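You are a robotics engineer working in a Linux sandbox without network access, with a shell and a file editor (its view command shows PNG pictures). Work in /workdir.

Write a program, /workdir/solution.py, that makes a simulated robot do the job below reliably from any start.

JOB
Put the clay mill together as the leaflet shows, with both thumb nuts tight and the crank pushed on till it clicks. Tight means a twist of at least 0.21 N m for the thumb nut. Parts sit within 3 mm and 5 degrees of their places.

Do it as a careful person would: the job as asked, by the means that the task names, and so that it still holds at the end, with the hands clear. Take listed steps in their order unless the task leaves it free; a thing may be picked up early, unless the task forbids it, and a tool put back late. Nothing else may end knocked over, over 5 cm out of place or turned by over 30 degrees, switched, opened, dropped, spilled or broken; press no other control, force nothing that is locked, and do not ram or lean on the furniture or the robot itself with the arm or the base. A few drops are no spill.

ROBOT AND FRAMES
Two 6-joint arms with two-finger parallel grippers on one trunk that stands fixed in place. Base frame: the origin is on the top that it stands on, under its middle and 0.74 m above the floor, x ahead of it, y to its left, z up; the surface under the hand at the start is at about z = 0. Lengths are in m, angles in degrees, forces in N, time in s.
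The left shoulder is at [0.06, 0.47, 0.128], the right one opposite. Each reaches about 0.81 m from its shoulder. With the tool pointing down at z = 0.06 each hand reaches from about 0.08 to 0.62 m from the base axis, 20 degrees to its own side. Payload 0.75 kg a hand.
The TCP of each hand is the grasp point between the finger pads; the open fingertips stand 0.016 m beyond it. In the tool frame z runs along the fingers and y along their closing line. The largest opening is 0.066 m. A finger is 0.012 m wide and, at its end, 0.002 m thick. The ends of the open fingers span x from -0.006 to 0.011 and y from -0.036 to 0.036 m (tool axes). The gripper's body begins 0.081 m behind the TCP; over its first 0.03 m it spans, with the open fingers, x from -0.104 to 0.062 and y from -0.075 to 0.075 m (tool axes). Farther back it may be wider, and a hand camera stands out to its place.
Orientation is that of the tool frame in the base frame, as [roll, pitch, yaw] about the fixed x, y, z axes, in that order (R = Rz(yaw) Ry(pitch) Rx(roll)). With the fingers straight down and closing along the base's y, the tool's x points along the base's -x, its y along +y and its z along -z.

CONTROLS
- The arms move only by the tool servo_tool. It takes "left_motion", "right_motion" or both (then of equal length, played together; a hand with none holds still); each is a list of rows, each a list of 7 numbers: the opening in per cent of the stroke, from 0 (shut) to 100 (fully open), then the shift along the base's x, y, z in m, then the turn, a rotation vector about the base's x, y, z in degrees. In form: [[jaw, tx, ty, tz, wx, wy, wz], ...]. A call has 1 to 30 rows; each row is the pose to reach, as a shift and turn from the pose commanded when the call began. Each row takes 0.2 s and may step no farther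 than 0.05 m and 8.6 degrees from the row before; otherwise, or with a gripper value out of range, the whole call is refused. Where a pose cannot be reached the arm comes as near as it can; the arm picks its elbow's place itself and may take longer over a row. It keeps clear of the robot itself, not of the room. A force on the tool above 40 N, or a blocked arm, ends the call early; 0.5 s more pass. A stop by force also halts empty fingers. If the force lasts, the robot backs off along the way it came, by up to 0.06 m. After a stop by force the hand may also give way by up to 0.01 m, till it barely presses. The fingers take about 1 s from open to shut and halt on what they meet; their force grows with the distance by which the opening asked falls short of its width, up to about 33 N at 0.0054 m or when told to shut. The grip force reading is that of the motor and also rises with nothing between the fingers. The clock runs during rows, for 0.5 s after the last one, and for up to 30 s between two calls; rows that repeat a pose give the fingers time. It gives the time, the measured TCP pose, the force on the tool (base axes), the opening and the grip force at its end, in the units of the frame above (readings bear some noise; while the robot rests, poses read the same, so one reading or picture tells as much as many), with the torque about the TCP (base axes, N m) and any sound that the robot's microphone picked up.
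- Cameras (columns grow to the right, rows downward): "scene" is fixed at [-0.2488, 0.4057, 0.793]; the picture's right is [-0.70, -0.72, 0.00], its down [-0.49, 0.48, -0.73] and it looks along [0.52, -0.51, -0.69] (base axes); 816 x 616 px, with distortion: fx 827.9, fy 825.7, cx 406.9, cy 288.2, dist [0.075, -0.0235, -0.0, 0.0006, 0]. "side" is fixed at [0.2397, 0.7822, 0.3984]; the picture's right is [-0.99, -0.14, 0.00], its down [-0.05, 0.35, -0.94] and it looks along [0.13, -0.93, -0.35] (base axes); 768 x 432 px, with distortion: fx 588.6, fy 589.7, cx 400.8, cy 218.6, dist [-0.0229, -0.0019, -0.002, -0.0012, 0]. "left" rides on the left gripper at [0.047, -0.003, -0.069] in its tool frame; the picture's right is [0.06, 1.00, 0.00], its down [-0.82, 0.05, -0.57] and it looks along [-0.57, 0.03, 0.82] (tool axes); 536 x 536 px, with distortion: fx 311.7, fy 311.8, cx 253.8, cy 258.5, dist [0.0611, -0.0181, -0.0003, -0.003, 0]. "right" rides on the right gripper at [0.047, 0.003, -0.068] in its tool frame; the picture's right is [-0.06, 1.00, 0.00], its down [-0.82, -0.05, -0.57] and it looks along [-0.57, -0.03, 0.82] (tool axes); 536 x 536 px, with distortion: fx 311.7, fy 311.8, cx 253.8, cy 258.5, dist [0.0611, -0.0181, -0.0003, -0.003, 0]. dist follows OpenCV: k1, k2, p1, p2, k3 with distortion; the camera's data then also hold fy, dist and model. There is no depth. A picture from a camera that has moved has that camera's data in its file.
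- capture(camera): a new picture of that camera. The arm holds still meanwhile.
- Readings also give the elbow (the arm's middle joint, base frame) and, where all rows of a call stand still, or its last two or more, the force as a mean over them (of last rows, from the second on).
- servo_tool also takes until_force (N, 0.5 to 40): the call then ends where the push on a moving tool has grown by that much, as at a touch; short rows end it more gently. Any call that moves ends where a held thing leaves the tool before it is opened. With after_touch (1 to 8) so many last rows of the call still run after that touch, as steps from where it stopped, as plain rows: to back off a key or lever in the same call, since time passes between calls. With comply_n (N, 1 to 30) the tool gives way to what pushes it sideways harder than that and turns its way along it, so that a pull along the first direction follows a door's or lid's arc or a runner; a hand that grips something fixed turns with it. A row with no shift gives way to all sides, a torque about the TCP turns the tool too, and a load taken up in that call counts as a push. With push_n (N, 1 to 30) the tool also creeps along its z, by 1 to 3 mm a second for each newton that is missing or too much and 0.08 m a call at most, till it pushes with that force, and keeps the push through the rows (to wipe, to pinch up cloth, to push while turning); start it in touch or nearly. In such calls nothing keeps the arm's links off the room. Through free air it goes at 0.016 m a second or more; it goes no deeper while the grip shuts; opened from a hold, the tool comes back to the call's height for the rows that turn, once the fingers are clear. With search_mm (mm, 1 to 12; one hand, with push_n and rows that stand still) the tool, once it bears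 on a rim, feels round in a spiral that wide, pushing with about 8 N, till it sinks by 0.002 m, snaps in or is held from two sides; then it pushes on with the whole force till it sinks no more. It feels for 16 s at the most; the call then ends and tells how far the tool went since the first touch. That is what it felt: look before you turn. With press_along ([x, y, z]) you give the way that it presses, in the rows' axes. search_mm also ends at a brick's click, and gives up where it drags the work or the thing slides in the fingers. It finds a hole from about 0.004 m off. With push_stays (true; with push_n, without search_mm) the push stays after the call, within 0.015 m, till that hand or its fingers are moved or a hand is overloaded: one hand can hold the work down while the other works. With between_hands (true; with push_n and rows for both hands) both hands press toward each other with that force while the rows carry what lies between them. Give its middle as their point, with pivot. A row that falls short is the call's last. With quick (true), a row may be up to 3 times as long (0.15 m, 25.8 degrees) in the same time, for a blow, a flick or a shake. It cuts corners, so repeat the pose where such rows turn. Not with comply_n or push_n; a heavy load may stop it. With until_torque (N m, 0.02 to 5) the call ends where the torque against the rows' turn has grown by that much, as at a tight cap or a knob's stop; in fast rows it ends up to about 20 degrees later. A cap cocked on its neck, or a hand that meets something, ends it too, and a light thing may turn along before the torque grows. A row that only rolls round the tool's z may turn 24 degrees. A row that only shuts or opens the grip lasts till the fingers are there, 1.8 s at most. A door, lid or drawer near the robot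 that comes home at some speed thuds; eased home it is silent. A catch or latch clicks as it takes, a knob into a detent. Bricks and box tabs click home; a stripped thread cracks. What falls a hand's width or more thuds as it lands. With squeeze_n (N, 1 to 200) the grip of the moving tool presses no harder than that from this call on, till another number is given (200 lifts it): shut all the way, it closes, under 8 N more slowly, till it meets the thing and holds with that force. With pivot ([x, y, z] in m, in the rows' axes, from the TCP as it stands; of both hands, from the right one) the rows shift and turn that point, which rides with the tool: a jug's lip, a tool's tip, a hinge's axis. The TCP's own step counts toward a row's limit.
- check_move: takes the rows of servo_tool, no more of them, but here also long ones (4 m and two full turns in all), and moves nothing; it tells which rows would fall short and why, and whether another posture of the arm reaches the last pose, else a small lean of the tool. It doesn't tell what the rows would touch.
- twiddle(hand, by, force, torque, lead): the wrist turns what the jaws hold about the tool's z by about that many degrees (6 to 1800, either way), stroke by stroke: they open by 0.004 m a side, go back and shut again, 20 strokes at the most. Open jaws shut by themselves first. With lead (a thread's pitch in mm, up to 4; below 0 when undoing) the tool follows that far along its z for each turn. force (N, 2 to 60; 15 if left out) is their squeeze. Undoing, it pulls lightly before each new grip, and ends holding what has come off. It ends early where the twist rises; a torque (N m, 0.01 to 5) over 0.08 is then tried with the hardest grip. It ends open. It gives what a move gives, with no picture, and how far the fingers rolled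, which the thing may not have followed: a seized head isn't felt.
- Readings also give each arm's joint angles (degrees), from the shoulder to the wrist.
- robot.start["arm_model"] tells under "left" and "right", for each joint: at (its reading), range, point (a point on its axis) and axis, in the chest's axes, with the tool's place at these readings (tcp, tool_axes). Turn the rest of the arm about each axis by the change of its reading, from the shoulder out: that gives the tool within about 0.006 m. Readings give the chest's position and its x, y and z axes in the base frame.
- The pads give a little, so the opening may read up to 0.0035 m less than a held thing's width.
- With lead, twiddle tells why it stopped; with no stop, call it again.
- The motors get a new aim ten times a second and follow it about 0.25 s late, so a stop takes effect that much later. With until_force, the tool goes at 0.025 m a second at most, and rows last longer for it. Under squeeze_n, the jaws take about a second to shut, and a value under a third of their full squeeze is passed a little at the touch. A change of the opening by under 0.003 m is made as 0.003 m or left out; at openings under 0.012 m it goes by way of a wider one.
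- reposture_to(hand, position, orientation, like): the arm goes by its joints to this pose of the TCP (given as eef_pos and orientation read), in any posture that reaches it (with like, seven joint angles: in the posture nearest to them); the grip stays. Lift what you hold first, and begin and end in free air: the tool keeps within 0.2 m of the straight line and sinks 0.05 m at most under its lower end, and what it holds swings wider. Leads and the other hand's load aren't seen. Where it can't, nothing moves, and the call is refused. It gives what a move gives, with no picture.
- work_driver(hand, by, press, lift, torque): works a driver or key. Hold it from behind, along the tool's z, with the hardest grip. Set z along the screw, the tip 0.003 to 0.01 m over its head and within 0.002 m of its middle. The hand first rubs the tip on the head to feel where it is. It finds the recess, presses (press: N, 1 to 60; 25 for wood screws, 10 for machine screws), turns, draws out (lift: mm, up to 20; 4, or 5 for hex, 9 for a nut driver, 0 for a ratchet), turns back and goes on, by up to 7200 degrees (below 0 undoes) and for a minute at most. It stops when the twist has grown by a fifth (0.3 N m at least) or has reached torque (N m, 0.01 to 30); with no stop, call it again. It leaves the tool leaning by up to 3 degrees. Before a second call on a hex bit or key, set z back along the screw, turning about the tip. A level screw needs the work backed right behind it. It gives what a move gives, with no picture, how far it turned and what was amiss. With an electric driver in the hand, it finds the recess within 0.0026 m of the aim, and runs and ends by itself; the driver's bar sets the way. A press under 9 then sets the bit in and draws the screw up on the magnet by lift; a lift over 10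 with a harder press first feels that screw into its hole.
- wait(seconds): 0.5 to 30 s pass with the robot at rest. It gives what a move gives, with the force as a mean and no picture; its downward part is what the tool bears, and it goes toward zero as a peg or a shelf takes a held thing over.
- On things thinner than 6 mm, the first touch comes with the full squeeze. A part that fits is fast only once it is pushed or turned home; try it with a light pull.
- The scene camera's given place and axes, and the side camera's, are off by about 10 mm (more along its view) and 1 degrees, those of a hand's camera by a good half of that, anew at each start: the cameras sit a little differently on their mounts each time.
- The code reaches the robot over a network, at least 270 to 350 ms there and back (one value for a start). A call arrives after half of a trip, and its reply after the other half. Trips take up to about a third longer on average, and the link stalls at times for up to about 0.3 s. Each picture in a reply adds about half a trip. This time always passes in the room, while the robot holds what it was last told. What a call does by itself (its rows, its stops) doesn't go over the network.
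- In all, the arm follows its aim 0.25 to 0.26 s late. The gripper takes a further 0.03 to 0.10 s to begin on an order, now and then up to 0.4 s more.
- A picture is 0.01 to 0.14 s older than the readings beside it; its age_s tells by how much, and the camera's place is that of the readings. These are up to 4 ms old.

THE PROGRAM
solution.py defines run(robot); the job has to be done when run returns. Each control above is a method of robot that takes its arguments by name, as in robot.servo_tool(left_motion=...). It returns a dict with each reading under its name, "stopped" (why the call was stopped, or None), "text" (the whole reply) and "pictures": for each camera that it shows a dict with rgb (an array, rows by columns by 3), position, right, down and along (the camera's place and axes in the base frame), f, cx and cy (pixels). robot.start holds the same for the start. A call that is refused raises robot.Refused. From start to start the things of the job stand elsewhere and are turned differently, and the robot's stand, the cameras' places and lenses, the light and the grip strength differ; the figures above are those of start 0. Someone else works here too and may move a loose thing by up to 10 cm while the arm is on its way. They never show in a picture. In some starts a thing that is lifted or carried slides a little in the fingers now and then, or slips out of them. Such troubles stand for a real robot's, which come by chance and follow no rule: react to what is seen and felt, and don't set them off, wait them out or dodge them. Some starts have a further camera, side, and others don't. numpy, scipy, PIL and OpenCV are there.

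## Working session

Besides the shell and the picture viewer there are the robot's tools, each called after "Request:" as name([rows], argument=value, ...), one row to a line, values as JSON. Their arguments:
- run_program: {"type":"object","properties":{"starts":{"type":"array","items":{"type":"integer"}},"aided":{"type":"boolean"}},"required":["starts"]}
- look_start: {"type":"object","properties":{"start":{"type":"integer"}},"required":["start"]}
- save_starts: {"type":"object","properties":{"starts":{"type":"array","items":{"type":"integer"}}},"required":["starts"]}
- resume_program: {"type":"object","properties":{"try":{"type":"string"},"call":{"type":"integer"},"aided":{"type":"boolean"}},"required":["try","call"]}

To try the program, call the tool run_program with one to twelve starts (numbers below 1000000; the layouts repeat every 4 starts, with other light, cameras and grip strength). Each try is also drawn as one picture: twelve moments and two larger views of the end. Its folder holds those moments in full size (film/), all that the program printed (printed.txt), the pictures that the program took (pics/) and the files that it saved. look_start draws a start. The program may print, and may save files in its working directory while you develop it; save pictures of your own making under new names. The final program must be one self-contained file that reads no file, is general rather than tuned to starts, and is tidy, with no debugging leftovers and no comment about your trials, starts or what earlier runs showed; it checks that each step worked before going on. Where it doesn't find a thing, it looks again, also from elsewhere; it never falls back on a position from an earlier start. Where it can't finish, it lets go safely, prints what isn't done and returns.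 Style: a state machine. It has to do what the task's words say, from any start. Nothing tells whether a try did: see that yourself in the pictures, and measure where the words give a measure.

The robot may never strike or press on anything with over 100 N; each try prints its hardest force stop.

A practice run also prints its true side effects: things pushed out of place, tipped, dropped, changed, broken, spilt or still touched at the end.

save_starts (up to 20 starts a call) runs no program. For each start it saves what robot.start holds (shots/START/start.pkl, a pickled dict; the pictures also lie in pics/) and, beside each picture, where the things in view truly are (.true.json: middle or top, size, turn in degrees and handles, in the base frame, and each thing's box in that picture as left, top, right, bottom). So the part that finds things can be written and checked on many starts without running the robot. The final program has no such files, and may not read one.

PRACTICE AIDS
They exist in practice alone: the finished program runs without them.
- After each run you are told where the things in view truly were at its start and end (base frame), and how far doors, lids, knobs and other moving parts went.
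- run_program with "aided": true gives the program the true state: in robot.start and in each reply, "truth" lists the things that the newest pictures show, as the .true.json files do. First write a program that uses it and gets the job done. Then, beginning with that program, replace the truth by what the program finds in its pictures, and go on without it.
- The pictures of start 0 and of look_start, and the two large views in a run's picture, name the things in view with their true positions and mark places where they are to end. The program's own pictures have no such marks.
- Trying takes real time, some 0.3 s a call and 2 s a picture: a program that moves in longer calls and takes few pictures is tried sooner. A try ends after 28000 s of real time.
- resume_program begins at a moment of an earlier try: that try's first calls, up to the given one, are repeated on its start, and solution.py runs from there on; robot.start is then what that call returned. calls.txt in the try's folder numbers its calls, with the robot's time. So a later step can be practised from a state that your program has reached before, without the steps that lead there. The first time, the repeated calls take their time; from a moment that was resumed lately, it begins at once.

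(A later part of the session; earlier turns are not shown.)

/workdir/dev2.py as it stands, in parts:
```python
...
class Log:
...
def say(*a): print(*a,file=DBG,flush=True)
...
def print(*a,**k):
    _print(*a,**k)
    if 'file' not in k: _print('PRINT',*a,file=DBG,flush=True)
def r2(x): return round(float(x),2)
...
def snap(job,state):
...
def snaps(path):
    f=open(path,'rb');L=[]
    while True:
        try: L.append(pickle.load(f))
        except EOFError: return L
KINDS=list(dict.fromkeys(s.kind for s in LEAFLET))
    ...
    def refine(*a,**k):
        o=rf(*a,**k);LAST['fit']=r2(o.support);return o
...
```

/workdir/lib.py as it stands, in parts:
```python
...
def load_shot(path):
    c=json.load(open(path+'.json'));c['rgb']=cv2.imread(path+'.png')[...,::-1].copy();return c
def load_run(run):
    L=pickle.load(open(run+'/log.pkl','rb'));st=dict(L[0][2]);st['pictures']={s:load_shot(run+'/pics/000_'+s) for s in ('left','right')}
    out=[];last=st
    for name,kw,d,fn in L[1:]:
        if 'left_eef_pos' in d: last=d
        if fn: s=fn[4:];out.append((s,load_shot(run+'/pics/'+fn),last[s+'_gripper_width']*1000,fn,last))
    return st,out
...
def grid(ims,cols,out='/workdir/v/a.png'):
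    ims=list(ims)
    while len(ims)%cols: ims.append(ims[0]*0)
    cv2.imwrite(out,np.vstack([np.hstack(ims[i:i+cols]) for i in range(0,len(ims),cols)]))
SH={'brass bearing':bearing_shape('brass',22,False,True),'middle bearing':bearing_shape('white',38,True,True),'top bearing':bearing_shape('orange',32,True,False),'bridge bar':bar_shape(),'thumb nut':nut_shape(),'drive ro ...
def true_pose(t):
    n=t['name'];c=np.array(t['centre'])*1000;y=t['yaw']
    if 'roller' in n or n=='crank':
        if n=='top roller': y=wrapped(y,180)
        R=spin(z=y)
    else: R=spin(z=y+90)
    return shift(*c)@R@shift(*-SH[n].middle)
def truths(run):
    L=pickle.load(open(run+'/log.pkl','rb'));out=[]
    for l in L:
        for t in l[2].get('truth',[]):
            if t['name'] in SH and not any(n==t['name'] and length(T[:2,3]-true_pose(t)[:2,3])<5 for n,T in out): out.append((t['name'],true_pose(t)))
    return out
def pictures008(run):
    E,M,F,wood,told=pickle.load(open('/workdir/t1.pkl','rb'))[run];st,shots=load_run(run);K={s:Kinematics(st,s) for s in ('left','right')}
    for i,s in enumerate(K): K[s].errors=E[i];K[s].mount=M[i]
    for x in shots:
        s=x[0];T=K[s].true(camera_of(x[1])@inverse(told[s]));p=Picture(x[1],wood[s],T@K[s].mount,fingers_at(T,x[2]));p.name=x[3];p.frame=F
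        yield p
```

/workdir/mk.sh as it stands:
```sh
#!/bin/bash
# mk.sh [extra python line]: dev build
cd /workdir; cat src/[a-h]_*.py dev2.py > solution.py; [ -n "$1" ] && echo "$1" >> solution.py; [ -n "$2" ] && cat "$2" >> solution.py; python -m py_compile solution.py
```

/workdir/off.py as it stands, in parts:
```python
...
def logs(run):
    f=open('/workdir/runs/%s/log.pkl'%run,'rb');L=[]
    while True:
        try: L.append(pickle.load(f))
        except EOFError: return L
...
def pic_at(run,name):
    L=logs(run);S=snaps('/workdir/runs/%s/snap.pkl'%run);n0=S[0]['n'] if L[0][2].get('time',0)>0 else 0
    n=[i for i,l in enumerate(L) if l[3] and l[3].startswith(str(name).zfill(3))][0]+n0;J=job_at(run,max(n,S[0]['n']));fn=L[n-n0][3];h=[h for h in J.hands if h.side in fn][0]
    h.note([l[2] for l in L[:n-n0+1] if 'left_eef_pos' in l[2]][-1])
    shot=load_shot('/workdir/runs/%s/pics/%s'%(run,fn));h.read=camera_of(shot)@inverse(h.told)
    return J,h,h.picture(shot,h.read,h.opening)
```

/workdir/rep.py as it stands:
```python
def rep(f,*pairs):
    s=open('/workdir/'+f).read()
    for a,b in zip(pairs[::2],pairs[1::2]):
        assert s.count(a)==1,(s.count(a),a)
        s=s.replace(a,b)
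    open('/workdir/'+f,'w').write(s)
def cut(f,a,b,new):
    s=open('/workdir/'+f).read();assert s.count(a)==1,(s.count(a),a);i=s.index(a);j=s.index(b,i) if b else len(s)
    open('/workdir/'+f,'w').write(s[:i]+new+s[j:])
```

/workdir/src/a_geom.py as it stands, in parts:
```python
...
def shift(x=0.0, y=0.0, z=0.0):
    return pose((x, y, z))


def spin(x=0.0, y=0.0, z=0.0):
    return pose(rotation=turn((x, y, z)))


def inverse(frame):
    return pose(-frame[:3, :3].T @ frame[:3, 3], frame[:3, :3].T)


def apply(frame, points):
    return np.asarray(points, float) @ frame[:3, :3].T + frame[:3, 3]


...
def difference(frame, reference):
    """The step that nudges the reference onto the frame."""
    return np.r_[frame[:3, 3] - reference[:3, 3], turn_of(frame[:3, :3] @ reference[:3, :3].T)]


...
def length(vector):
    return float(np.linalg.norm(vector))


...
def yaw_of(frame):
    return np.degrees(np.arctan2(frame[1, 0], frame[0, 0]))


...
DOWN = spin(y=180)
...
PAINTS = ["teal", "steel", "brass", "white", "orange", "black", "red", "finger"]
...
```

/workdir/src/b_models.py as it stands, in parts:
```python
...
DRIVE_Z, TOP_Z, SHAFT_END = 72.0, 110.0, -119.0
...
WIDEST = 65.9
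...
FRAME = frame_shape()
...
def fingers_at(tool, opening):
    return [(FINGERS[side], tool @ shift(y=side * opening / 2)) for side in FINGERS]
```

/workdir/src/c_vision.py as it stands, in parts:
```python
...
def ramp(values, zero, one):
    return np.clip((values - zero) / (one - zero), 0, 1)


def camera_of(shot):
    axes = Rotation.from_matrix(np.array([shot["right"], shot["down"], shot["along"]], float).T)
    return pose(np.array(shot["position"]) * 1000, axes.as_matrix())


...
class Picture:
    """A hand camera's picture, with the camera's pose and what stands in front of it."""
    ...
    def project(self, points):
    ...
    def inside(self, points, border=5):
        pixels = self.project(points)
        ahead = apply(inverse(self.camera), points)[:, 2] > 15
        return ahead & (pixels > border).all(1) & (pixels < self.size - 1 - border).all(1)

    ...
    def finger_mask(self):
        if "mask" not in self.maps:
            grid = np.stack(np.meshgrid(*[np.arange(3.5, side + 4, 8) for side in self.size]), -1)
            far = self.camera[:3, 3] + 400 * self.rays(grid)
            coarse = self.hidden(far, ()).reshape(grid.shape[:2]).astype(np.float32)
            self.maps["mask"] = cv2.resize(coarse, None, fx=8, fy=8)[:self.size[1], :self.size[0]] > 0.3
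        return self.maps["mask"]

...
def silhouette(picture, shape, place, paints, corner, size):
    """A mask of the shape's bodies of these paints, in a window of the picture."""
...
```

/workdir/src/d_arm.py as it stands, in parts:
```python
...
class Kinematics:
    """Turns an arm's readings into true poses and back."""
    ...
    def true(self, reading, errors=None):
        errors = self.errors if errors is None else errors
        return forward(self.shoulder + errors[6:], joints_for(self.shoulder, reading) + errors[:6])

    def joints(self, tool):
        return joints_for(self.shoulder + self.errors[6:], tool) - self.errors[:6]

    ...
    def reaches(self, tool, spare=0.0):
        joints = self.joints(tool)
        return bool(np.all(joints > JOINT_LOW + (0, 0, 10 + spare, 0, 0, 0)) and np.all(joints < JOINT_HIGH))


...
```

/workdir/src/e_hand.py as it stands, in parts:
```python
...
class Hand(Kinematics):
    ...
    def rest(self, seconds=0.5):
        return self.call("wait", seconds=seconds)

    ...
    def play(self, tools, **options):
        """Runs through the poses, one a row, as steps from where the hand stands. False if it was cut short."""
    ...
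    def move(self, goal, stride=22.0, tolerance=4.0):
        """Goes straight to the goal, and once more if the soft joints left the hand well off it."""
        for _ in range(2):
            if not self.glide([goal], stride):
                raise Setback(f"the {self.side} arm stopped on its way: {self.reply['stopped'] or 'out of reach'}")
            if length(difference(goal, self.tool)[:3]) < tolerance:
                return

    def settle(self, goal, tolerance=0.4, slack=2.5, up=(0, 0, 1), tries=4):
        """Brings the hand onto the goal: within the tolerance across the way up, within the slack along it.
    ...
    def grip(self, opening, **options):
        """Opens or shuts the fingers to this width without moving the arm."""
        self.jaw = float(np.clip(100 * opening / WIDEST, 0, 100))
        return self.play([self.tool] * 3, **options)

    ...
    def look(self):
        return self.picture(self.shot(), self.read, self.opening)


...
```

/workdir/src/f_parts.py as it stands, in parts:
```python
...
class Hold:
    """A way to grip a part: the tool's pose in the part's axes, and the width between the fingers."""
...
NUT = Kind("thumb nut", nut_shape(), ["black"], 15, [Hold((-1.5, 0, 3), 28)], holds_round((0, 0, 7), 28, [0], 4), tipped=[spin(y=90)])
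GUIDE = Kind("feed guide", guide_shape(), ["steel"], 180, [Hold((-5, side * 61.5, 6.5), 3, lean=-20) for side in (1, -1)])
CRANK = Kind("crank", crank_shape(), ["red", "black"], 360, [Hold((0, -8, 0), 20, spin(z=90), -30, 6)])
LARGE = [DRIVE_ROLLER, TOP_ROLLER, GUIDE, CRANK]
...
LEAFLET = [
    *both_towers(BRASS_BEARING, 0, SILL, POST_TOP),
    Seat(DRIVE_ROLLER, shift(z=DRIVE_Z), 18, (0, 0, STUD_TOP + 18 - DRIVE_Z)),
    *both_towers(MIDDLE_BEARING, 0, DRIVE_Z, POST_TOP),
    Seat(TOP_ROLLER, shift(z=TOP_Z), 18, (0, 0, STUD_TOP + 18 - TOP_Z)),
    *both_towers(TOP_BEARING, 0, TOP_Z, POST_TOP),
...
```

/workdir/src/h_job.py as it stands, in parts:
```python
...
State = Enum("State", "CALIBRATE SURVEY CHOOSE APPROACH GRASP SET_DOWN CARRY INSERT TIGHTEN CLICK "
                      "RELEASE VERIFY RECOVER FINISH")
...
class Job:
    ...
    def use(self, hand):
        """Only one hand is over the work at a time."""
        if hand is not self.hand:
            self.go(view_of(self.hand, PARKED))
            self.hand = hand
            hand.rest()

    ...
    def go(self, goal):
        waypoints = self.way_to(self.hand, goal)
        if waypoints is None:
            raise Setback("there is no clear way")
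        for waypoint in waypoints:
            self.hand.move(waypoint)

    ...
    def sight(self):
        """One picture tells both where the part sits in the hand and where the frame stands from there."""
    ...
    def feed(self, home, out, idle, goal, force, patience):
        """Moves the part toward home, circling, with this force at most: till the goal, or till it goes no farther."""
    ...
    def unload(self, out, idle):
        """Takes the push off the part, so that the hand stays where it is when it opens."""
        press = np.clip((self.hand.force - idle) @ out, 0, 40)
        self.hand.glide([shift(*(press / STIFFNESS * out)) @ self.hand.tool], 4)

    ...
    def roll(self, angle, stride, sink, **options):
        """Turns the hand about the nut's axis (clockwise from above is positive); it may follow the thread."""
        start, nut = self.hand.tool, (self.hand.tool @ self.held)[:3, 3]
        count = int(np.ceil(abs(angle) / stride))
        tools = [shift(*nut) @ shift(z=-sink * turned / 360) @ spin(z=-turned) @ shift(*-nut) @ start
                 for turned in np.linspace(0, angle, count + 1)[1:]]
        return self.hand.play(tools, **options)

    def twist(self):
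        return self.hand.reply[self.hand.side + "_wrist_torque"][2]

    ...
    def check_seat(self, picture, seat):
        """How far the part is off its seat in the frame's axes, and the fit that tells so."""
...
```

View /workdir/v/a.png

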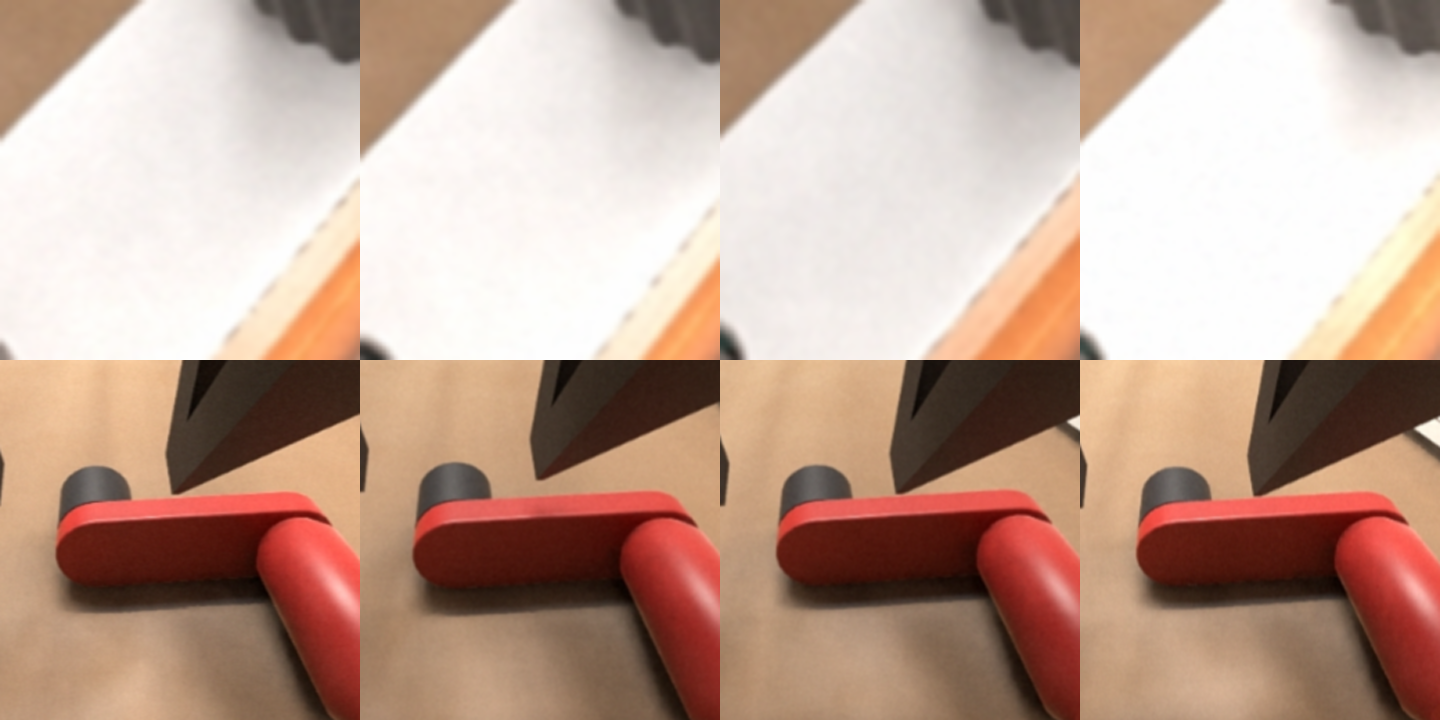

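```bash
cd /workdir && export OPENBLAS_NUM_THREADS=1 && cat > t8.py <<'E'
from off import *
def crop(p,pt,r=45,k=4):
    u=p.project(np.array([pt],float))[0]
    im=cv2.getRectSubPix(p.rgb[...,::-1].clip(0,255).astype(np.uint8),(2*r,2*r),tuple(map(float,u)))
    return cv2.rotate(cv2.resize(im,(360,360),interpolation=cv2.INTER_CUBIC),cv2.ROTATE_180)
ims=[]
for run,n in (('014_start2',1509),('014_start3',1193),('014_start3',1207),('014_start3',425)):
    J,h,p=pic_at(run,n);ims.append(crop(p,apply(J.bench.frame,[(0,-110,72)])[0],30))
run='014_start2';L=logs(run);c=[]
for l in L[1400:]:
    if l[3]:
        J,h,p=pic_at(run,int(l[3].split('_')[0]));c.append((p.camera[0,3]+200*p.camera[0,2],l[3]))
print(sorted(c)[-8:])
for run,n in (('014_start0',37),):
    J,h,p=pic_at(run,n)
im=cv2.imread('runs/014_start0/pics/034_right.png');im=cv2.rotate(im,cv2.ROTATE_180)
ims+=[cv2.resize(im[0:90,x:x+90],(360,360),interpolation=cv2.INTER_CUBIC) for x in (100,170,245)]
J,h,p=pic_at('014_start0',42);ims.append(crop(p,np.array([435,-275,10.]),45))
grid(ims,4)
E
python t8.py
```

```text
[(np.float64(525.7653440451539), '1634_right'), (np.float64(528.8339978505611), '1655_right'), (np.float64(529.2651355429757), '1653_right'), (np.float64(529.8166183344157), '1667_right'), (np.float64(537.2328965914481), '1674_right'), (np.float64(538.209300517513), '1687_right'), (np.float64(539.1490857962249), '1672_right'), (np.float64(550.9166210671075), '1480_right')]
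```

View /workdir/v/a.png

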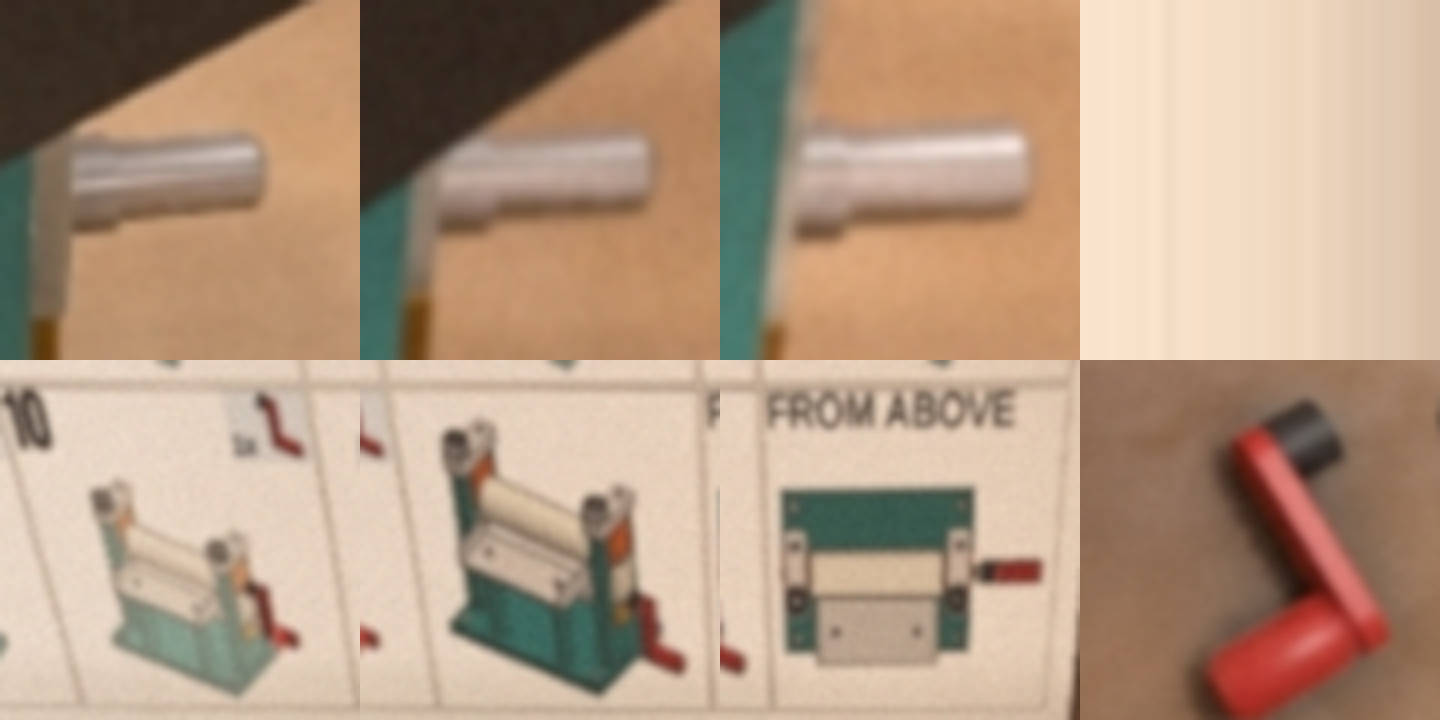

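```bash
cd /workdir && export OPENBLAS_NUM_THREADS=1 && grep -m1 "CHOOSE.*crank" runs/014_start2/debug.txt && python - <<'E'
from rep import *
rep('src/f_parts.py','[Hold((0, -8, 0), 20, spin(z=90), -30, 6)]','[Hold((46, -42, 0), 19.4, spin(z=90), depth=6)]')
E
cat > ex8.py <<'E'
def click(self):
    hand, seat = self.hand, self.move.seat
    home, out = self.sighted @ seat.place, self.sighted[:3, :3] @ seat.out
    self.feed(home, out, self.idle, -2, 6, 2)
    self.sight()
    self.unload(out, self.idle)
    hand.grip(45);self.held=None
    hand.rest(2);hand.look();say('released',R.fn)
    hand.move(shift(z=50)@hand.tool,8);hand.look();R.capture(camera='scene')
    for lean in (60,50,40,30):
        push=self.sighted@shift(0,SHAFT_END+15-24,DRIVE_Z)@spin(z=90)@spin(y=-lean)@DOWN@shift(1.7,0,-16)
        if hand.reaches(push,4) and hand.reaches(shift(0,-30,20)@push,4): break
    say('lean',lean,hand.joints(push))
    hand.move(shift(0,-40,60)@push);hand.look()
    hand.move(shift(0,-25,0)@push);hand.look();hand.grip(0)
    hand.settle(shift(0,-18,0)@push,0.6,2,out);hand.look()
    idle=hand.force
    for k in range(14):
        hand.play([shift(*(-4*s*out))@hand.tool for s in (0.5,1,1,1)])
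        say('push',k,difference(hand.tool,push),hand.force-idle)
        if 'click' in hand.reply['text'] or (hand.force-idle)@out>33: break
    hand.look()
    hand.move(shift(0,-25,0)@push);hand.move(shift(0,-40,60)@push);hand.grip(WIDEST);hand.look()
    for i,h in ((10,self.hands[0]),(11,self.hands[1])):
        seat=LEAFLET[i];self.use(h);hold=NUT.holds[0];h.grip(40)
        tool=self.bench.frame@seat.place@hold.tool
        tool=self.bench.frame@seat.place@spin(z=0-h.joints(tool)[5])@hold.tool
        self.go(shift(z=30)@tool);self.sighted=self.bench.frame
        miss,fit=self.check_seat(h.look(),seat)
        h.move(shift(z=2)@tool,6);h.settle(shift(z=2)@tool,0.5,1);h.grip(0);h.rest()
        self.held=inverse(h.tool)@self.bench.frame@seat.place;self.move.seat=seat
        for k in range(10): self.roll(-3,1.5,0);h.rest();say('   undo',h.reply[h.side+'_wrist_torque'][2])
        for k in range(26):
            self.roll(3,1.5,0);h.rest();say('   tighten',h.reply[h.side+'_wrist_torque'][2],r2(h.joints(h.tool)[5]))
            if self.twist()>0.62: break
        for k in range(22): self.roll(-3,1.5,0);h.rest();say('   undo',h.reply[h.side+'_wrist_torque'][2],r2(h.joints(h.tool)[5]))
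        h.grip(40);self.held=None;h.move(shift(z=50)@h.tool)
    self.todo=[]
    return State.FINISH
Job.click=click
SETBACKS_ALLOWED=1
E
N=$(grep -m1 "CHOOSE.*crank" runs/014_start2/debug.txt | sed 's/.*n=\([0-9]*\).*/\1/'); ./mk.sh "RESUME=('014_start2',$N)" ex8.py; echo $N; sed -n "$((N-1)),$((N+2))p" runs/014_start2/calls.txt | cut -c1-150
```

```text
CHOOSE n=1432 t=3721 crank right
1432
1431 3721.3 s servo_tool
1432 3721.6 s capture
1433 3722.4 s check_move
1434 3724.1 s servo_tool
```

Request:
resume_program(try="014_start2", call=1432)

```text
start 2: the program ran to its end; ended at 4351 s after 367 calls; force stops 0; side effects: none; picture: runs/015_start2/film.png
truly, at the start (base frame, m): brass bearing middle [0.114, 0.137, 0.011], turned -129.0 degrees; middle bearing middle [0.307, 0.167, 0.019], turned -103.0 degrees; top bearing middle [0.165, 0.321, 0.016], turned -93.0 degrees; bridge bar middle [0.419, 0.072, 0.006], turned -55.0 degrees; brass bearing middle [0.192, 0.131, 0.011], turned -111.0 degrees; middle bearing middle [0.211, 0.235, 0.019], turned -104.0 degrees; top bearing middle [0.296, 0.31, 0.016], turned -94.0 degrees; bridge bar middle [0.382, 0.236, 0.006], turned -61.0 degrees; drive roller middle [0.119, -0.24, 0.026], turned 5.0 degrees; top roller middle [0.199, -0.222, 0.026], turned -175.0 degrees; feed guide middle [0.44, -0.34, 0.009], turned -60.0 degrees; thumb nut middle [0.46, 0.203, 0.007], turned -88.0 degrees; thumb nut middle [0.362, 0.369, 0.007], turned -123.0 degrees; crank middle [0.501, -0.158, 0.01], turned 1.0 degrees; pegged star middle [0.343, 0.501, 0.016], turned -97.0 degrees; pegged heart middle [0.284, 0.501, 0.016], turned -92.0 degrees
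truly, at the end (base frame, m): brass bearing middle [0.28, -0.092, 0.061], turned 90.0 degrees; middle bearing middle [0.28, 0.072, 0.091], turned 89.0 degrees; top bearing middle [0.28, 0.072, 0.126], turned -91.0 degrees; bridge bar middle [0.28, 0.073, 0.149], turned 90.0 degrees; brass bearing middle [0.28, 0.072, 0.061], turned -90.0 degrees; middle bearing middle [0.28, -0.092, 0.091], turned 90.0 degrees; top bearing middle [0.28, -0.092, 0.126], turned 90.0 degrees; bridge bar middle [0.281, -0.092, 0.149], turned 90.0 degrees; drive roller middle [0.28, -0.022, 0.072], turned 0.0 degrees; top roller middle [0.28, -0.011, 0.11], turned 180.0 degrees; feed guide middle [0.233, -0.01, 0.094], turned -90.0 degrees; thumb nut middle [0.258, 0.072, 0.162], turned 122.0 degrees; thumb nut middle [0.258, -0.092, 0.162], turned 55.0 degrees; crank middle [0.279, -0.146, 0.049], turned 2.0 degrees; pegged heart middle [0.284, 0.501, 0.016], turned -92.0 degrees; pegged bear middle [0.23, 0.501, 0.016], turned -84.0 degrees
Setback at crank, in GRASP: the fingers don't get down beside it
The clay mill is put together.
calls 1799 time 4351.0 cpu 5
```

```bash
cd /workdir && grep -v -E "^  roll" runs/015_start2/debug.txt | cut -c1-200 | grep -v -E "undo|tighten"; grep -E "undo|tighten" runs/015_start2/debug.txt | awk '{printf "%s%s(%s) ", substr($1,1,1), $2, $3}'; echo; grep -h -E "heard" runs/015_start2/debug.txt; python - <<'E'
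import pickle
from off import *
L=logs('015_start2')
for i,l in enumerate(L):
    if l[0]=='servo_tool' and 'Setback' : pass
for i in range(8,22):
    l=L[i]
    if 'right_eef_pos' in l[2]: print(i,l[0],np.array(l[2]['right_eef_pos'])*1000,l[2]['right_orientation'],l[2]['right_contact_force'],l[1].get('right_motion',[[0]*7])[-1][1:4] and np.array(l[1].get('right_motion',[[0]*7])[-1][1:4])*1000)
E
ls runs/015_start2/pics | grep png | tr '\n' ' '
```

```text
CHOOSE n=1432 t=0 crank right
  chose 0.2s right [ 502. -160.   10.] ease 17.29 lean 0.0 yaw 91 w 19.4 spot []
APPROACH n=1433 t=0 crank right
  again 1521_right GRASP [ 501.07 -159.09    9.23] 1.31 score 0.65
GRASP n=1443 t=3743 crank right
  there 1523_right True [ 500.68 -159.13    9.58] 1.35 support 0.92
PRINT Setback at crank, in GRASP: the fingers don't get down beside it
RECOVER n=1452 t=3774 crank right
CHOOSE n=1455 t=3780 crank right
  chose 0.0s right [ 501. -159.   10.] ease 11.78 lean 0.25 yaw 91 w 19.4 spot []
APPROACH n=1456 t=3780 crank right
  again 1538_right GRASP [ 500.98 -159.07    9.  ] 1.34 score 0.67
GRASP n=1460 t=3785 crank right
  there 1541_right True [ 500.99 -158.94    9.45] 1.3 support 0.93
  hold 1552_right 0.83 0.39 open 18.5 [-0.12 -0.21  0.81 -0.34  1.99  0.35]
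CARRY n=1474 t=3824 crank right
  hold 1555_right 0.84 0.4 open 18.5 [ 0.14 -0.09  0.73 -0.66  2.79  0.17]
  sight 0.89 0.19 frame [-0.43 -0.18 -0.56  0.05  0.12  0.39] off [ -0.17 -38.24   8.65   0.02  -0.94  -0.12]
INSERT n=1479 t=3834 crank right
  hold 1558_right 0.83 0.39 open 18.5 [-0.14 -0.28  0.32 -0.92  1.92  0.34]
  sight 0.92 0.17 frame [-0.51 -0.11 -0.47  0.    0.12  0.4 ] off [ -0.37 -24.94  -0.34   0.85   0.42  -0.14]
  lined (0, 0) [  0.62 -18.17  -1.18  -0.09  -0.17   0.13] [-1.2  0.4 -1.3]
  feed to 10.0 -> 9.24 n 1488 [ 0.04 -9.24  0.36  0.03 -0.31  0.1 ] F [ 0.1 -2.4  1.3]
CLICK n=1488 t=3864 crank right
  feed to -2.0 -> 0.63 n 1495 [ 0.8  -0.63  0.39 -0.38 -0.32  0.85] F [-3.1 -8.1  4.5]
  hold 1575_right 0.84 0.39 open 18.5 [ 0.24  0.06  0.17 -1.13  2.16 -0.07]
  sight 0.81 0.17 frame [-0.37 -0.19  0.41 -0.16  0.09  0.49] off [-0.02 -1.06 -0.32 -0.4  -0.08  1.18]
released 1579_right
lean 60 [  31.67    4.82  138.67   98.85   47.48 -135.46]
push 0 [ -1.23 -15.37   0.04  -0.11   0.06   0.13] [-0.9 -1.1  1.8]
push 1 [ -1.33 -11.56   0.63  -0.01  -0.02   0.14] [-3.7 -2.   2.5]
push 2 [-0.73 -8.93  1.13  0.08 -0.19  0.08] [-3.3 -3.2  2.9]
push 3 [-1.22 -3.75  0.74 -0.01 -0.17  0.16] [-4.  -2.4  1.8]
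push 4 [-1.4   0.16  1.43 -0.02 -0.29  0.08] [-3.6 -1.8  2.3]
push 5 [ 1.4   0.85 -0.03 -0.21 -0.29 -0.42] [-3.3 -6.3  2. ]
push 6 [ 3.9   1.14 -2.56 -0.57 -0.03 -1.19] [-3.2 -9.5  2.1]
push 7 [ 7.79  1.59 -4.79 -0.84  0.03 -2.1 ] [ -3.1 -14.2   2.3]
   !![1523 servo_tool] ['heard: snap']
push 8 [10.1   8.07 -1.76 -0.39 -0.4  -2.12] [-0.4 -9.   1.6]
push 9 [11.26 11.19 -0.01 -0.37 -0.15 -2.42] [-1.4 -8.2  0.7]
push 10 [12.67 14.52  0.57 -0.29 -0.37 -2.37] [ -0.3 -10.8   3.3]
push 11 [13.96 17.76  0.28 -0.28 -0.34 -2.59] [ 0.3 -9.9  3.9]
push 12 [15.16 20.42  0.   -0.27 -0.36 -2.89] [  0. -10.   4.]
push 13 [16.75 23.2  -0.37 -0.27 -0.43 -3.28] [  0.8 -12.8   5. ]
  seat 1622_right [ 0.84 -0.35  0.78  0.01  0.23  0.07] 0.79 1.0
  seat 1751_left [ 0.44 -0.22  0.65  0.14 -0.05  0.06] 0.81 1.0
FINISH n=1796 t=4343  left
PRINT The clay mill is put together.
PRINT calls 1799 time 4351.0 cpu 5
u-0.32() u-0.26() u-0.15() u-0.02() u-0.04() u-0.05() u-0.03() u-0.05() u-0.02() u-0.05() t-0.03(100.07) t0.05(102.97) t0.06(105.91) t0.06(108.68) t0.04(112.25) t0.04(114.7) t0.08(117.72) t0.15(120.06) t0.24(122.39) t0.24(125.9) t0.2(129.18) t0.28(131.52) t0.27(133.99) t0.4(136.92) t0.43(139.52) t0.52(142.44) t0.54(144.81) t0.56(148.4) t0.54(151.56) t0.5(154.64) t0.31(159.0) t0.46(160.96) t0.64(162.98) u0.12(163.18) u-0.3(162.89) u-0.49(161.14) u-0.49(158.0) u-0.39(154.45) u-0.24(150.45) u-0.12(146.45) u-0.05(143.05) u0.0(139.85) u-0.07(136.63) u-0.01(133.82) u-0.01(131.05) u-0.02(127.52) u-0.03(124.59) u-0.03(121.39) u-0.01(118.45) u-0.01(115.31) u-0.05(112.43) u-0.03(109.39) u-0.03(106.25) u-0.03(103.25) u-0.03(100.59) u-0.2() u-0.3() u-0.22() u-0.1() u-0.01() u-0.01() u-0.02() u-0.02() u0.0() u-0.03() t0.02(-151.74) t0.04(-148.85) t0.07(-145.76) t0.05(-142.72) t0.03(-139.69) t0.08(-136.99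) t0.15(-134.47) t0.24(-131.83) t0.28(-129.45) t0.39(-126.86) t0.49(-124.26) t0.49(-121.42) t0.54(-118.56) t0.52(-115.45) t0.44(-111.97) t0.4(-108.32) t0.29(-104.78) t0.28(-101.43) t0.26(-98.52) t0.24(-95.14) t0.29(-92.93) t0.41(-90.55) t0.49(-88.14) t0.49(-85.29) t0.46(-81.87) t0.42(-78.55) u0.04(-78.55) u-0.32(-79.54) u-0.27(-82.8) u-0.16(-86.65) u-0.27(-88.72) u-0.34(-91.2) u-0.49(-93.54) u-0.61(-96.1) u-0.51(-99.39) u-0.38(-103.11) u-0.31(-106.89) u-0.13(-110.95) u-0.13(-114.15) u-0.08(-117.34) u-0.09(-120.41) u-0.05(-123.44) u-0.07(-126.22) u-0.09(-129.34) u-0.09(-132.53) u-0.1(-135.4) u-0.04(-138.41) u-0.04(-141.77) 
   !![1523 servo_tool] ['heard: snap']
8 servo_tool [ 521.9 -168.2  145.7] [178.4, 2.7, -90.6] [-7.4, -5.5, -1.7] [  1.57   2.02 -12.28]
9 servo_tool [ 522.4 -167.4   70.1] [177.7, 2.2, -91.2] [7.6, 5.2, 1.4] [  2.41   1.   -67.76]
10 servo_tool [ 524.4 -167.1   74.3] [178.1, 2.3, -91.5] [-3.5, -0.7, -2.1] [1.91 0.2  7.84]
12 servo_tool [ 524.8 -167.1   54.8] [178.8, 2.6, -91.7] [6.5, 4.5, -0.6] [ -0.75   0.76 -22.32]
14 servo_tool [ 525.1 -166.7   36.1] [179.7, 3.1, -91.8] [1.7, 0.5, 1.4] [ -1.22   0.98 -28.23]
15 servo_tool [ 521.  -165.9   17.6] [178.1, 2.0, -91.9] [0.3, -0.5, 0.0] [ -1.86   0.39 -13.58]
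16 servo_tool [ 522.4 -167.4   18.4] [178.2, 2.1, -91.8] [0.7, 0.2, -0.1] [ 2.24 -0.41  4.92]
17 servo_tool [ 523.8 -165.3   23.9] [178.5, 2.3, -91.7] [0.1, -0.3, 0.1] [0.84 1.09 4.12]
18 servo_tool [ 521.8 -166.9   18.9] [178.3, 2.1, -91.7] [-2.7, -1.8, -2.4] [-0.56 -1.01 -1.38]
19 servo_tool [ 523.  -166.4   20.9] [178.7, 2.2, -91.8] [0.4, -0.4, -2.2] [1.44 0.59 3.62]
20 servo_tool [ 525.2 -165.7   27.3] [179.0, 2.4, -91.7] [-0.9, -0.7, -0.9] [0.24 0.09 1.62]
21 wait [ 525.3 -165.6   27.5] [179.0, 2.4, -91.7] [-1.1, -0.2, -1.3] [0 0 0]
1510_right.png 1521_right.png 1523_right.png 1538_right.png 1541_right.png 1552_right.png 1555_right.png 1558_right.png 1575_right.png 1579_right.png 1582_right.png 1583_scene.png 1586_right.png 1588_right.png 1593_right.png 1608_right.png 1614_right.png 1622_right.png 1751_left.png 
```

```bash
cd /workdir && export OPENBLAS_NUM_THREADS=1 && cat > data.py <<'E'
"survey pictures with true poses -> ds.pkl (cached per run)"
from off import *
import sys
KN={k.name:k for k in KINDS}
def truth_of(run):
    L=logs(run);out=[]
    for l in L[:100]:
        for t in l[2].get('truth',[]):
            if t['name'] in SH and not any(n==t['name'] and length(T[:2,3]-true_pose(t)[:2,3])<5 for n,T in out): out.append((t['name'],true_pose(t)))
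    return out
def survey_pics(run):
    if run.startswith('008'):
        return list(pictures008('runs/'+run))
    S=snaps('runs/%s/snap.pkl'%run);L=logs(run);out=[]
    for l in L[:S[0]['n']+1]:
        if l[3]:
            J,h,p=pic_at(run,l[3].split('_')[0]);p.name=l[3];p.frame=J.bench.frame
            if h.opening>50: out.append(p)
    return out
if __name__=='__main__':
    print(list(pickle.load(open('t1.pkl','rb')).keys()))
    for run in ('008_start0','014_start0'):
        P=survey_pics(run);print(len(P),[(n,T[:3,3].round()) for n,T in truth_of(run)][:3],len(truth_of(run)),P[0].frame[:3,3])
E
python data.py; cat t7.py | head -40; sed -n 1,112p src/d_arm.py | grep -n -A42 "^def calibrate"
```

```text
['runs/008_start0', 'runs/008_start11', 'runs/008_start13', 'runs/008_start2', 'runs/008_start3', 'runs/008_start4', 'runs/008_start6', 'runs/008_start9']
from lib import *
class Rb: pass
def bench_for(run):
    E,M,F,wood,told=pickle.load(open('/workdir/t1.pkl','rb'))[run];st,shots=load_run(run);r=Rb();r.start=st;J=Job(r)
    for h in J.hands: i=['left','right'].index(h.side);h.errors=E[i];h.mount=M[i]
    B=J.bench=Bench(J.hands,F)
    for p in pictures008(run): B.note_bare(p)
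    for n,T in truths(run):
        k=[s.kind for s in LEAFLET if s.kind.name==n][0];B.loose.append(Part(k,T,k.lyings[0],1,T[:3,3]))
    return J,B
if __name__=='__main__':
  for run in ['runs/008_start%s'%a for a in sys.argv[1:]]:
    J,B=bench_for(run);print(run,B.frame[:2,3],B.bare.mean())
    for seat in LEAFLET:
        for it in range(3):
            t=time.time();m=next(B.moves(seat),None)
            if m is None: print(seat.name,'NONE',[(h.side,round(s)) for h,_,s in B.fitters(seat)]);break
            B.take_up(m.part)
            print(seat.name,m.hand.side,m.part.middle[:2].round(),'ease %.0f lean %.0f yaw %.0f w %.0f'%(m.ease,np.degrees(np.arccos(-m.tool[2,2].clip(-1,1))),yaw_of(m.tool@DOWN),m.hold.width),'%.1fs'%(time.time()-t),end=' ')
            if m.seat:
                T=B.frame@seat.place@m.hold.tool;print('clear',[round(clearance(apply(shift(*g)@T,P),B.assembly(),30),1) for g in ((0,0,0),seat.gate) for P in (hand_points(m.hold.width+12),PALM_SKIN)],m.hand.joints(T).round());break
            print('->',m.spot[:2,3],round(yaw_of(m.spot)));B.loose.append(Part(seat.kind,m.spot,m.lying,1,m.spot[:3,3]))
        B.fitted.append(seat)
91:def calibrate(arms, sightings, frame):
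92-    """Fits both arms' errors and the frame's place to sightings: (side, reading, frame as the camera saw it)."""
93-    sides = list(arms)
94-    middle = shift(z=70)
95-    mounts = [arms[side].mount for side in sides]
96-
97-    def unpack(values):
98-        return (values[:18].reshape(2, 9), [nudged(mount, step) for mount, step in zip(mounts, values[18:30].reshape(2, 6))],
99-                nudged(frame, np.r_[values[30:32], 0, 0, 0, values[32]]))
100-
101-    def misses(values):
102-        errors, moved, place = unpack(values)
103-        return np.array([difference(arms[side].true(reading, errors[sides.index(side)]) @ moved[sides.index(side)]
104-                                    @ seen @ middle, place @ middle) for side, reading, seen in sightings])
105-
106-    def residuals(values):
107-        spread = np.r_[Kinematics.ERROR_SPREAD, Kinematics.ERROR_SPREAD, ([0.5] * 3 + [0.25] * 3) * 2, 99, 99, 99]
108-        scaled = misses(values) / [0.7, 0.7, 0.7, 0.2, 0.2, 0.2]
109-        return np.r_[(scaled / (1 + (scaled / 3) ** 2) ** 0.25).ravel(), values / spread]
110-
111-    values = least_squares(residuals, np.r_[arms[sides[0]].errors, arms[sides[1]].errors, np.zeros(15)], max_nfev=12).x
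112-    return (*unpack(values), misses(values))Traceback (most recent call last):
  File "/workdir/data.py", line 23, in <module>
    P=survey_pics(run);print(len(P),[(n,T[:3,3].round()) for n,T in truth_of(run)][:3],len(truth_of(run)),P[0].frame[:3,3])
                                                                    ~~~~~~~~^^^^^
  File "/workdir/data.py", line 8, in truth_of
    for t in l[2].get('truth',[]):
             ^^^^^^^^
AttributeError: 'tuple' object has no attribute 'get'
```

```bash
cd /workdir && export OPENBLAS_NUM_THREADS=1 && cat > data.py <<'E'
"survey pictures with true poses -> ds/<run>.pkl"
from off import *
import sys
KN={k.name:k for k in KINDS}
def truth_of(run):
    if run.startswith('008'): return truths('runs/'+run)
    L=logs(run);out=[];n=snaps('runs/%s/snap.pkl'%run)[0]['n']
    for l in L[:n+1]:
        for t in l[2].get('truth',[]):
            if t['name'] in SH and not any(n==t['name'] and length(T[:2,3]-true_pose(t)[:2,3])<5 for n,T in out): out.append((t['name'],true_pose(t)))
    return out
def survey_shots(run):
    "(shot, wood, camera, tool, opening, name), frame"
    out=[]
    if run.startswith('008'):
        E,M,F,wood,told=pickle.load(open('/workdir/t1.pkl','rb'))['runs/'+run];st,shots=load_run('runs/'+run);K={s:Kinematics(st,s) for s in ('left','right')}
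        for i,s in enumerate(K): K[s].errors=E[i];K[s].mount=M[i]
        for x in shots:
            s=x[0];T=K[s].true(camera_of(x[1])@inverse(told[s]))
            if x[2]>50: out.append((x[1],wood[s],T@K[s].mount,T,x[2],x[3]))
        return out,F
    S=snaps('runs/%s/snap.pkl'%run);L=logs(run)
    for l in L[:S[0]['n']+1]:
        if l[3]:
            J,h,p=pic_at(run,l[3].split('_')[0])
            if h.opening>50: out.append((load_shot('runs/%s/pics/%s'%(run,l[3])),h.wood,p.camera,h.tool,h.opening,l[3]))
    return out,J.bench.frame
def pic(s):
    p=Picture(s[0],s[1],s[2],fingers_at(s[3],s[4]));p.name=s[5];return p
def load(run):
    f='ds/%s.pkl'%run
    if not os.path.exists(f):
        shots,F=survey_shots(run);start=int(run.split('start')[1]);G=shift(*F[:2,3])@spin(z=yaw_of(F))@shift(-280,110 if start%4==0 else 10)
        T=[(n,G@t) for n,t in truth_of(run)];per=[]
        for s in shots:
            p=pic(s);mine=[]
            for n,t in T:
                if p.inside(apply(t,[KN[n].shape.middle]),-10)[0]:
                    bl=[(FRAME,F)]+[(KN[m].shape,u) for m,u in T if u is not t]
                    fit=refine(p,KN[n].shape,t,[4,4,0.5,0.3,0.3,2],bl,(8,5,3,3));mine.append((n,fit.place if fit.support>0.3 else t,fit.support,fit.shown))
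            per.append(mine)
        os.makedirs('ds',exist_ok=True);pickle.dump((shots,F,T,per),open(f,'wb'))
    return pickle.load(open(f,'rb'))
RUNS=['008_start%d'%k for k in (0,2,3,4,6,9,11,13)]+['014_start%d'%k for k in range(4)]
if __name__=='__main__':
    for run in sys.argv[1:] or RUNS:
        shots,F,T,per=load(run);print(run,len(shots),len(T),{n:round(np.median([s for m in per for k,_,s,sh in m if k==n and sh>0.6]),2) for n in KN})
E
python data.py 2>&1 | sed 's/np.float64//g'
```

```text
008_start0 16 14 {'brass bearing': (0.87), 'drive roller': (0.39), 'middle bearing': (0.81), 'top roller': (0.71), 'top bearing': (0.93), 'bridge bar': (0.63), 'thumb nut': (0.99), 'feed guide': (0.74), 'crank': (0.89)}
008_start2 16 14 {'brass bearing': (0.83), 'drive roller': (0.66), 'middle bearing': (0.88), 'top roller': (0.88), 'top bearing': (0.95), 'bridge bar': (0.73), 'thumb nut': (0.99), 'feed guide': (0.83), 'crank': (0.85)}
008_start3 16 14 {'brass bearing': (0.79), 'drive roller': (0.53), 'middle bearing': (0.88), 'top roller': (0.81), 'top bearing': (0.9), 'bridge bar': (0.78), 'thumb nut': (0.99), 'feed guide': (0.78), 'crank': (0.9)}
008_start4 16 14 {'brass bearing': (0.84), 'drive roller': (0.5), 'middle bearing': (0.89), 'top roller': (0.83), 'top bearing': (0.95), 'bridge bar': (0.65), 'thumb nut': (0.99), 'feed guide': (0.61), 'crank': (0.89)}
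008_start6 16 14 {'brass bearing': (0.73), 'drive roller': (0.55), 'middle bearing': (0.88), 'top roller': (0.82), 'top bearing': (0.94), 'bridge bar': (0.7), 'thumb nut': (0.98), 'feed guide': (0.71), 'crank': (0.89)}
008_start9 16 14 {'brass bearing': (0.87), 'drive roller': (0.67), 'middle bearing': (0.74), 'top roller': (0.84), 'top bearing': (0.89), 'bridge bar': (0.73), 'thumb nut': (0.99), 'feed guide': (0.82), 'crank': (0.91)}
008_start11 16 14 {'brass bearing': (0.86), 'drive roller': (0.55), 'middle bearing': (0.88), 'top roller': (0.85), 'top bearing': (0.96), 'bridge bar': (0.76), 'thumb nut': (0.99), 'feed guide': (0.78), 'crank': (0.91)}
008_start13 16 14 {'brass bearing': (0.74), 'drive roller': (0.59), 'middle bearing': (0.79), 'top roller': (0.89), 'top bearing': (0.85), 'bridge bar': (0.68), 'thumb nut': (0.98), 'feed guide': (0.85), 'crank': (0.9)}
014_start0 20 14 {'brass bearing': (0.88), 'drive roller': (0.38), 'middle bearing': (0.82), 'top roller': (0.59), 'top bearing': (0.96), 'bridge bar': (0.62), 'thumb nut': (0.99), 'feed guide': (0.82), 'crank': (0.89)}
014_start1 20 14 {'brass bearing': (0.82), 'drive roller': (0.67), 'middle bearing': (0.85), 'top roller': (0.9), 'top bearing': (0.92), 'bridge bar': (0.72), 'thumb nut': (0.99), 'feed guide': (0.83), 'crank': (0.89)}
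014_start2 20 14 {'brass bearing': (0.86), 'drive roller': (0.61), 'middle bearing': (0.87), 'top roller': (0.88), 'top bearing': (0.92), 'bridge bar': (0.74), 'thumb nut': (0.99), 'feed guide': (0.88), 'crank': (0.86)}
014_start3 20 14 {'brass bearing': (0.85), 'drive roller': (0.47), 'middle bearing': (0.88), 'top roller': (0.78), 'top bearing': (0.92), 'bridge bar': (0.85), 'thumb nut': (0.98), 'feed guide': (0.84), 'crank': (0.89)}
```

```bash
cd /workdir && export OPENBLAS_NUM_THREADS=1 && cat > t9.py <<'E'
from data import *
def local(p):
    small=cv2.resize(p.logs,None,fx=1/4,fy=1/4,interpolation=cv2.INTER_AREA)
    w=ramp(np.hypot(small[...,0],small[...,1]),0.3,0.2)*ramp(small[...,2],-1.0,-0.7)
    base=np.zeros_like(small)
    for it in range(4):
        num=cv2.GaussianBlur(small*w[...,None],(0,0),7);den=cv2.GaussianBlur(w,(0,0),7)[...,None]
        base=num/(den+0.01)
        d=small-base
        w=np.exp(-((d[...,1]-d[...,0])/0.09)**2-((d[...,1]+d[...,0])/0.12)**2-(d[...,2]/0.35)**2)
    return cv2.resize(base,p.logs.shape[1::-1])
X={k:[] for k in ('wood','white','steel','roller')}
rng=np.random.default_rng(0)
for r,run in enumerate(RUNS):
    shots,F,T,per=load(run)
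    for s,mine in zip(shots,per):
        p=pic(s);f=np.dstack([p.logs,p.logs-local(p)]);fm=cv2.dilate(p.finger_mask().astype(np.uint8),np.ones((13,13),np.uint8))>0
        sil=lambda sh,t:silhouette(p,sh,t,PAINTS,np.zeros(2),p.size)
        fr=cv2.dilate(sil(FRAME,F),np.ones((11,11),np.uint8))>0
        M=[sil(KN[n].shape,t) for n,t,_,_ in mine]
        if not M: continue
        allm=np.max(M,0)
        for (n,t,su,sh),m in zip(mine,M):
            key={'top roller':'white','middle bearing':'white','bridge bar':'steel','feed guide':'steel','drive roller':'roller'}.get(n)
            if key:
                a=f[(cv2.erode(m,np.ones((5,5),np.uint8))>0)&~fm&~fr]
                if len(a)>50: X[key].append(np.c_[a[rng.integers(len(a),size=100)],np.full(100,r)])
        ring=(cv2.dilate(allm,np.ones((61,61),np.uint8))>0)&~(cv2.dilate(allm,np.ones((9,9),np.uint8))>0)&~fm&~fr
        a=f[ring]
        if len(a)>50: X['wood'].append(np.c_[a[rng.integers(len(a),size=400)],np.full(400,r)])
X={k:np.vstack(v) for k,v in X.items()};pickle.dump(X,open('X.pkl','wb'))
import matplotlib;matplotlib.use('Agg');import matplotlib.pyplot as plt
fig,ax=plt.subplots(2,4,figsize=(17,8.5))
for j,k in enumerate(X):
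    for i,o in enumerate((0,3)):
        a=X[k];ax[i,j].hist2d(a[:,o+1]-a[:,o],a[:,o+2],bins=90,range=[[-.4,.7],[-1,1]],norm=matplotlib.colors.LogNorm());ax[i,j].set_title(k+(' local' if o else ' global'));ax[i,j].grid()
plt.tight_layout();plt.savefig('v/a.png',dpi=90)
E
python t9.py
```

```text
Traceback (most recent call last):
  File "/workdir/t9.py", line 32, in <module>
    import matplotlib;matplotlib.use('Agg');import matplotlib.pyplot as plt
    ^^^^^^^^^^^^^^^^^
ModuleNotFoundError: No module named 'matplotlib'
```

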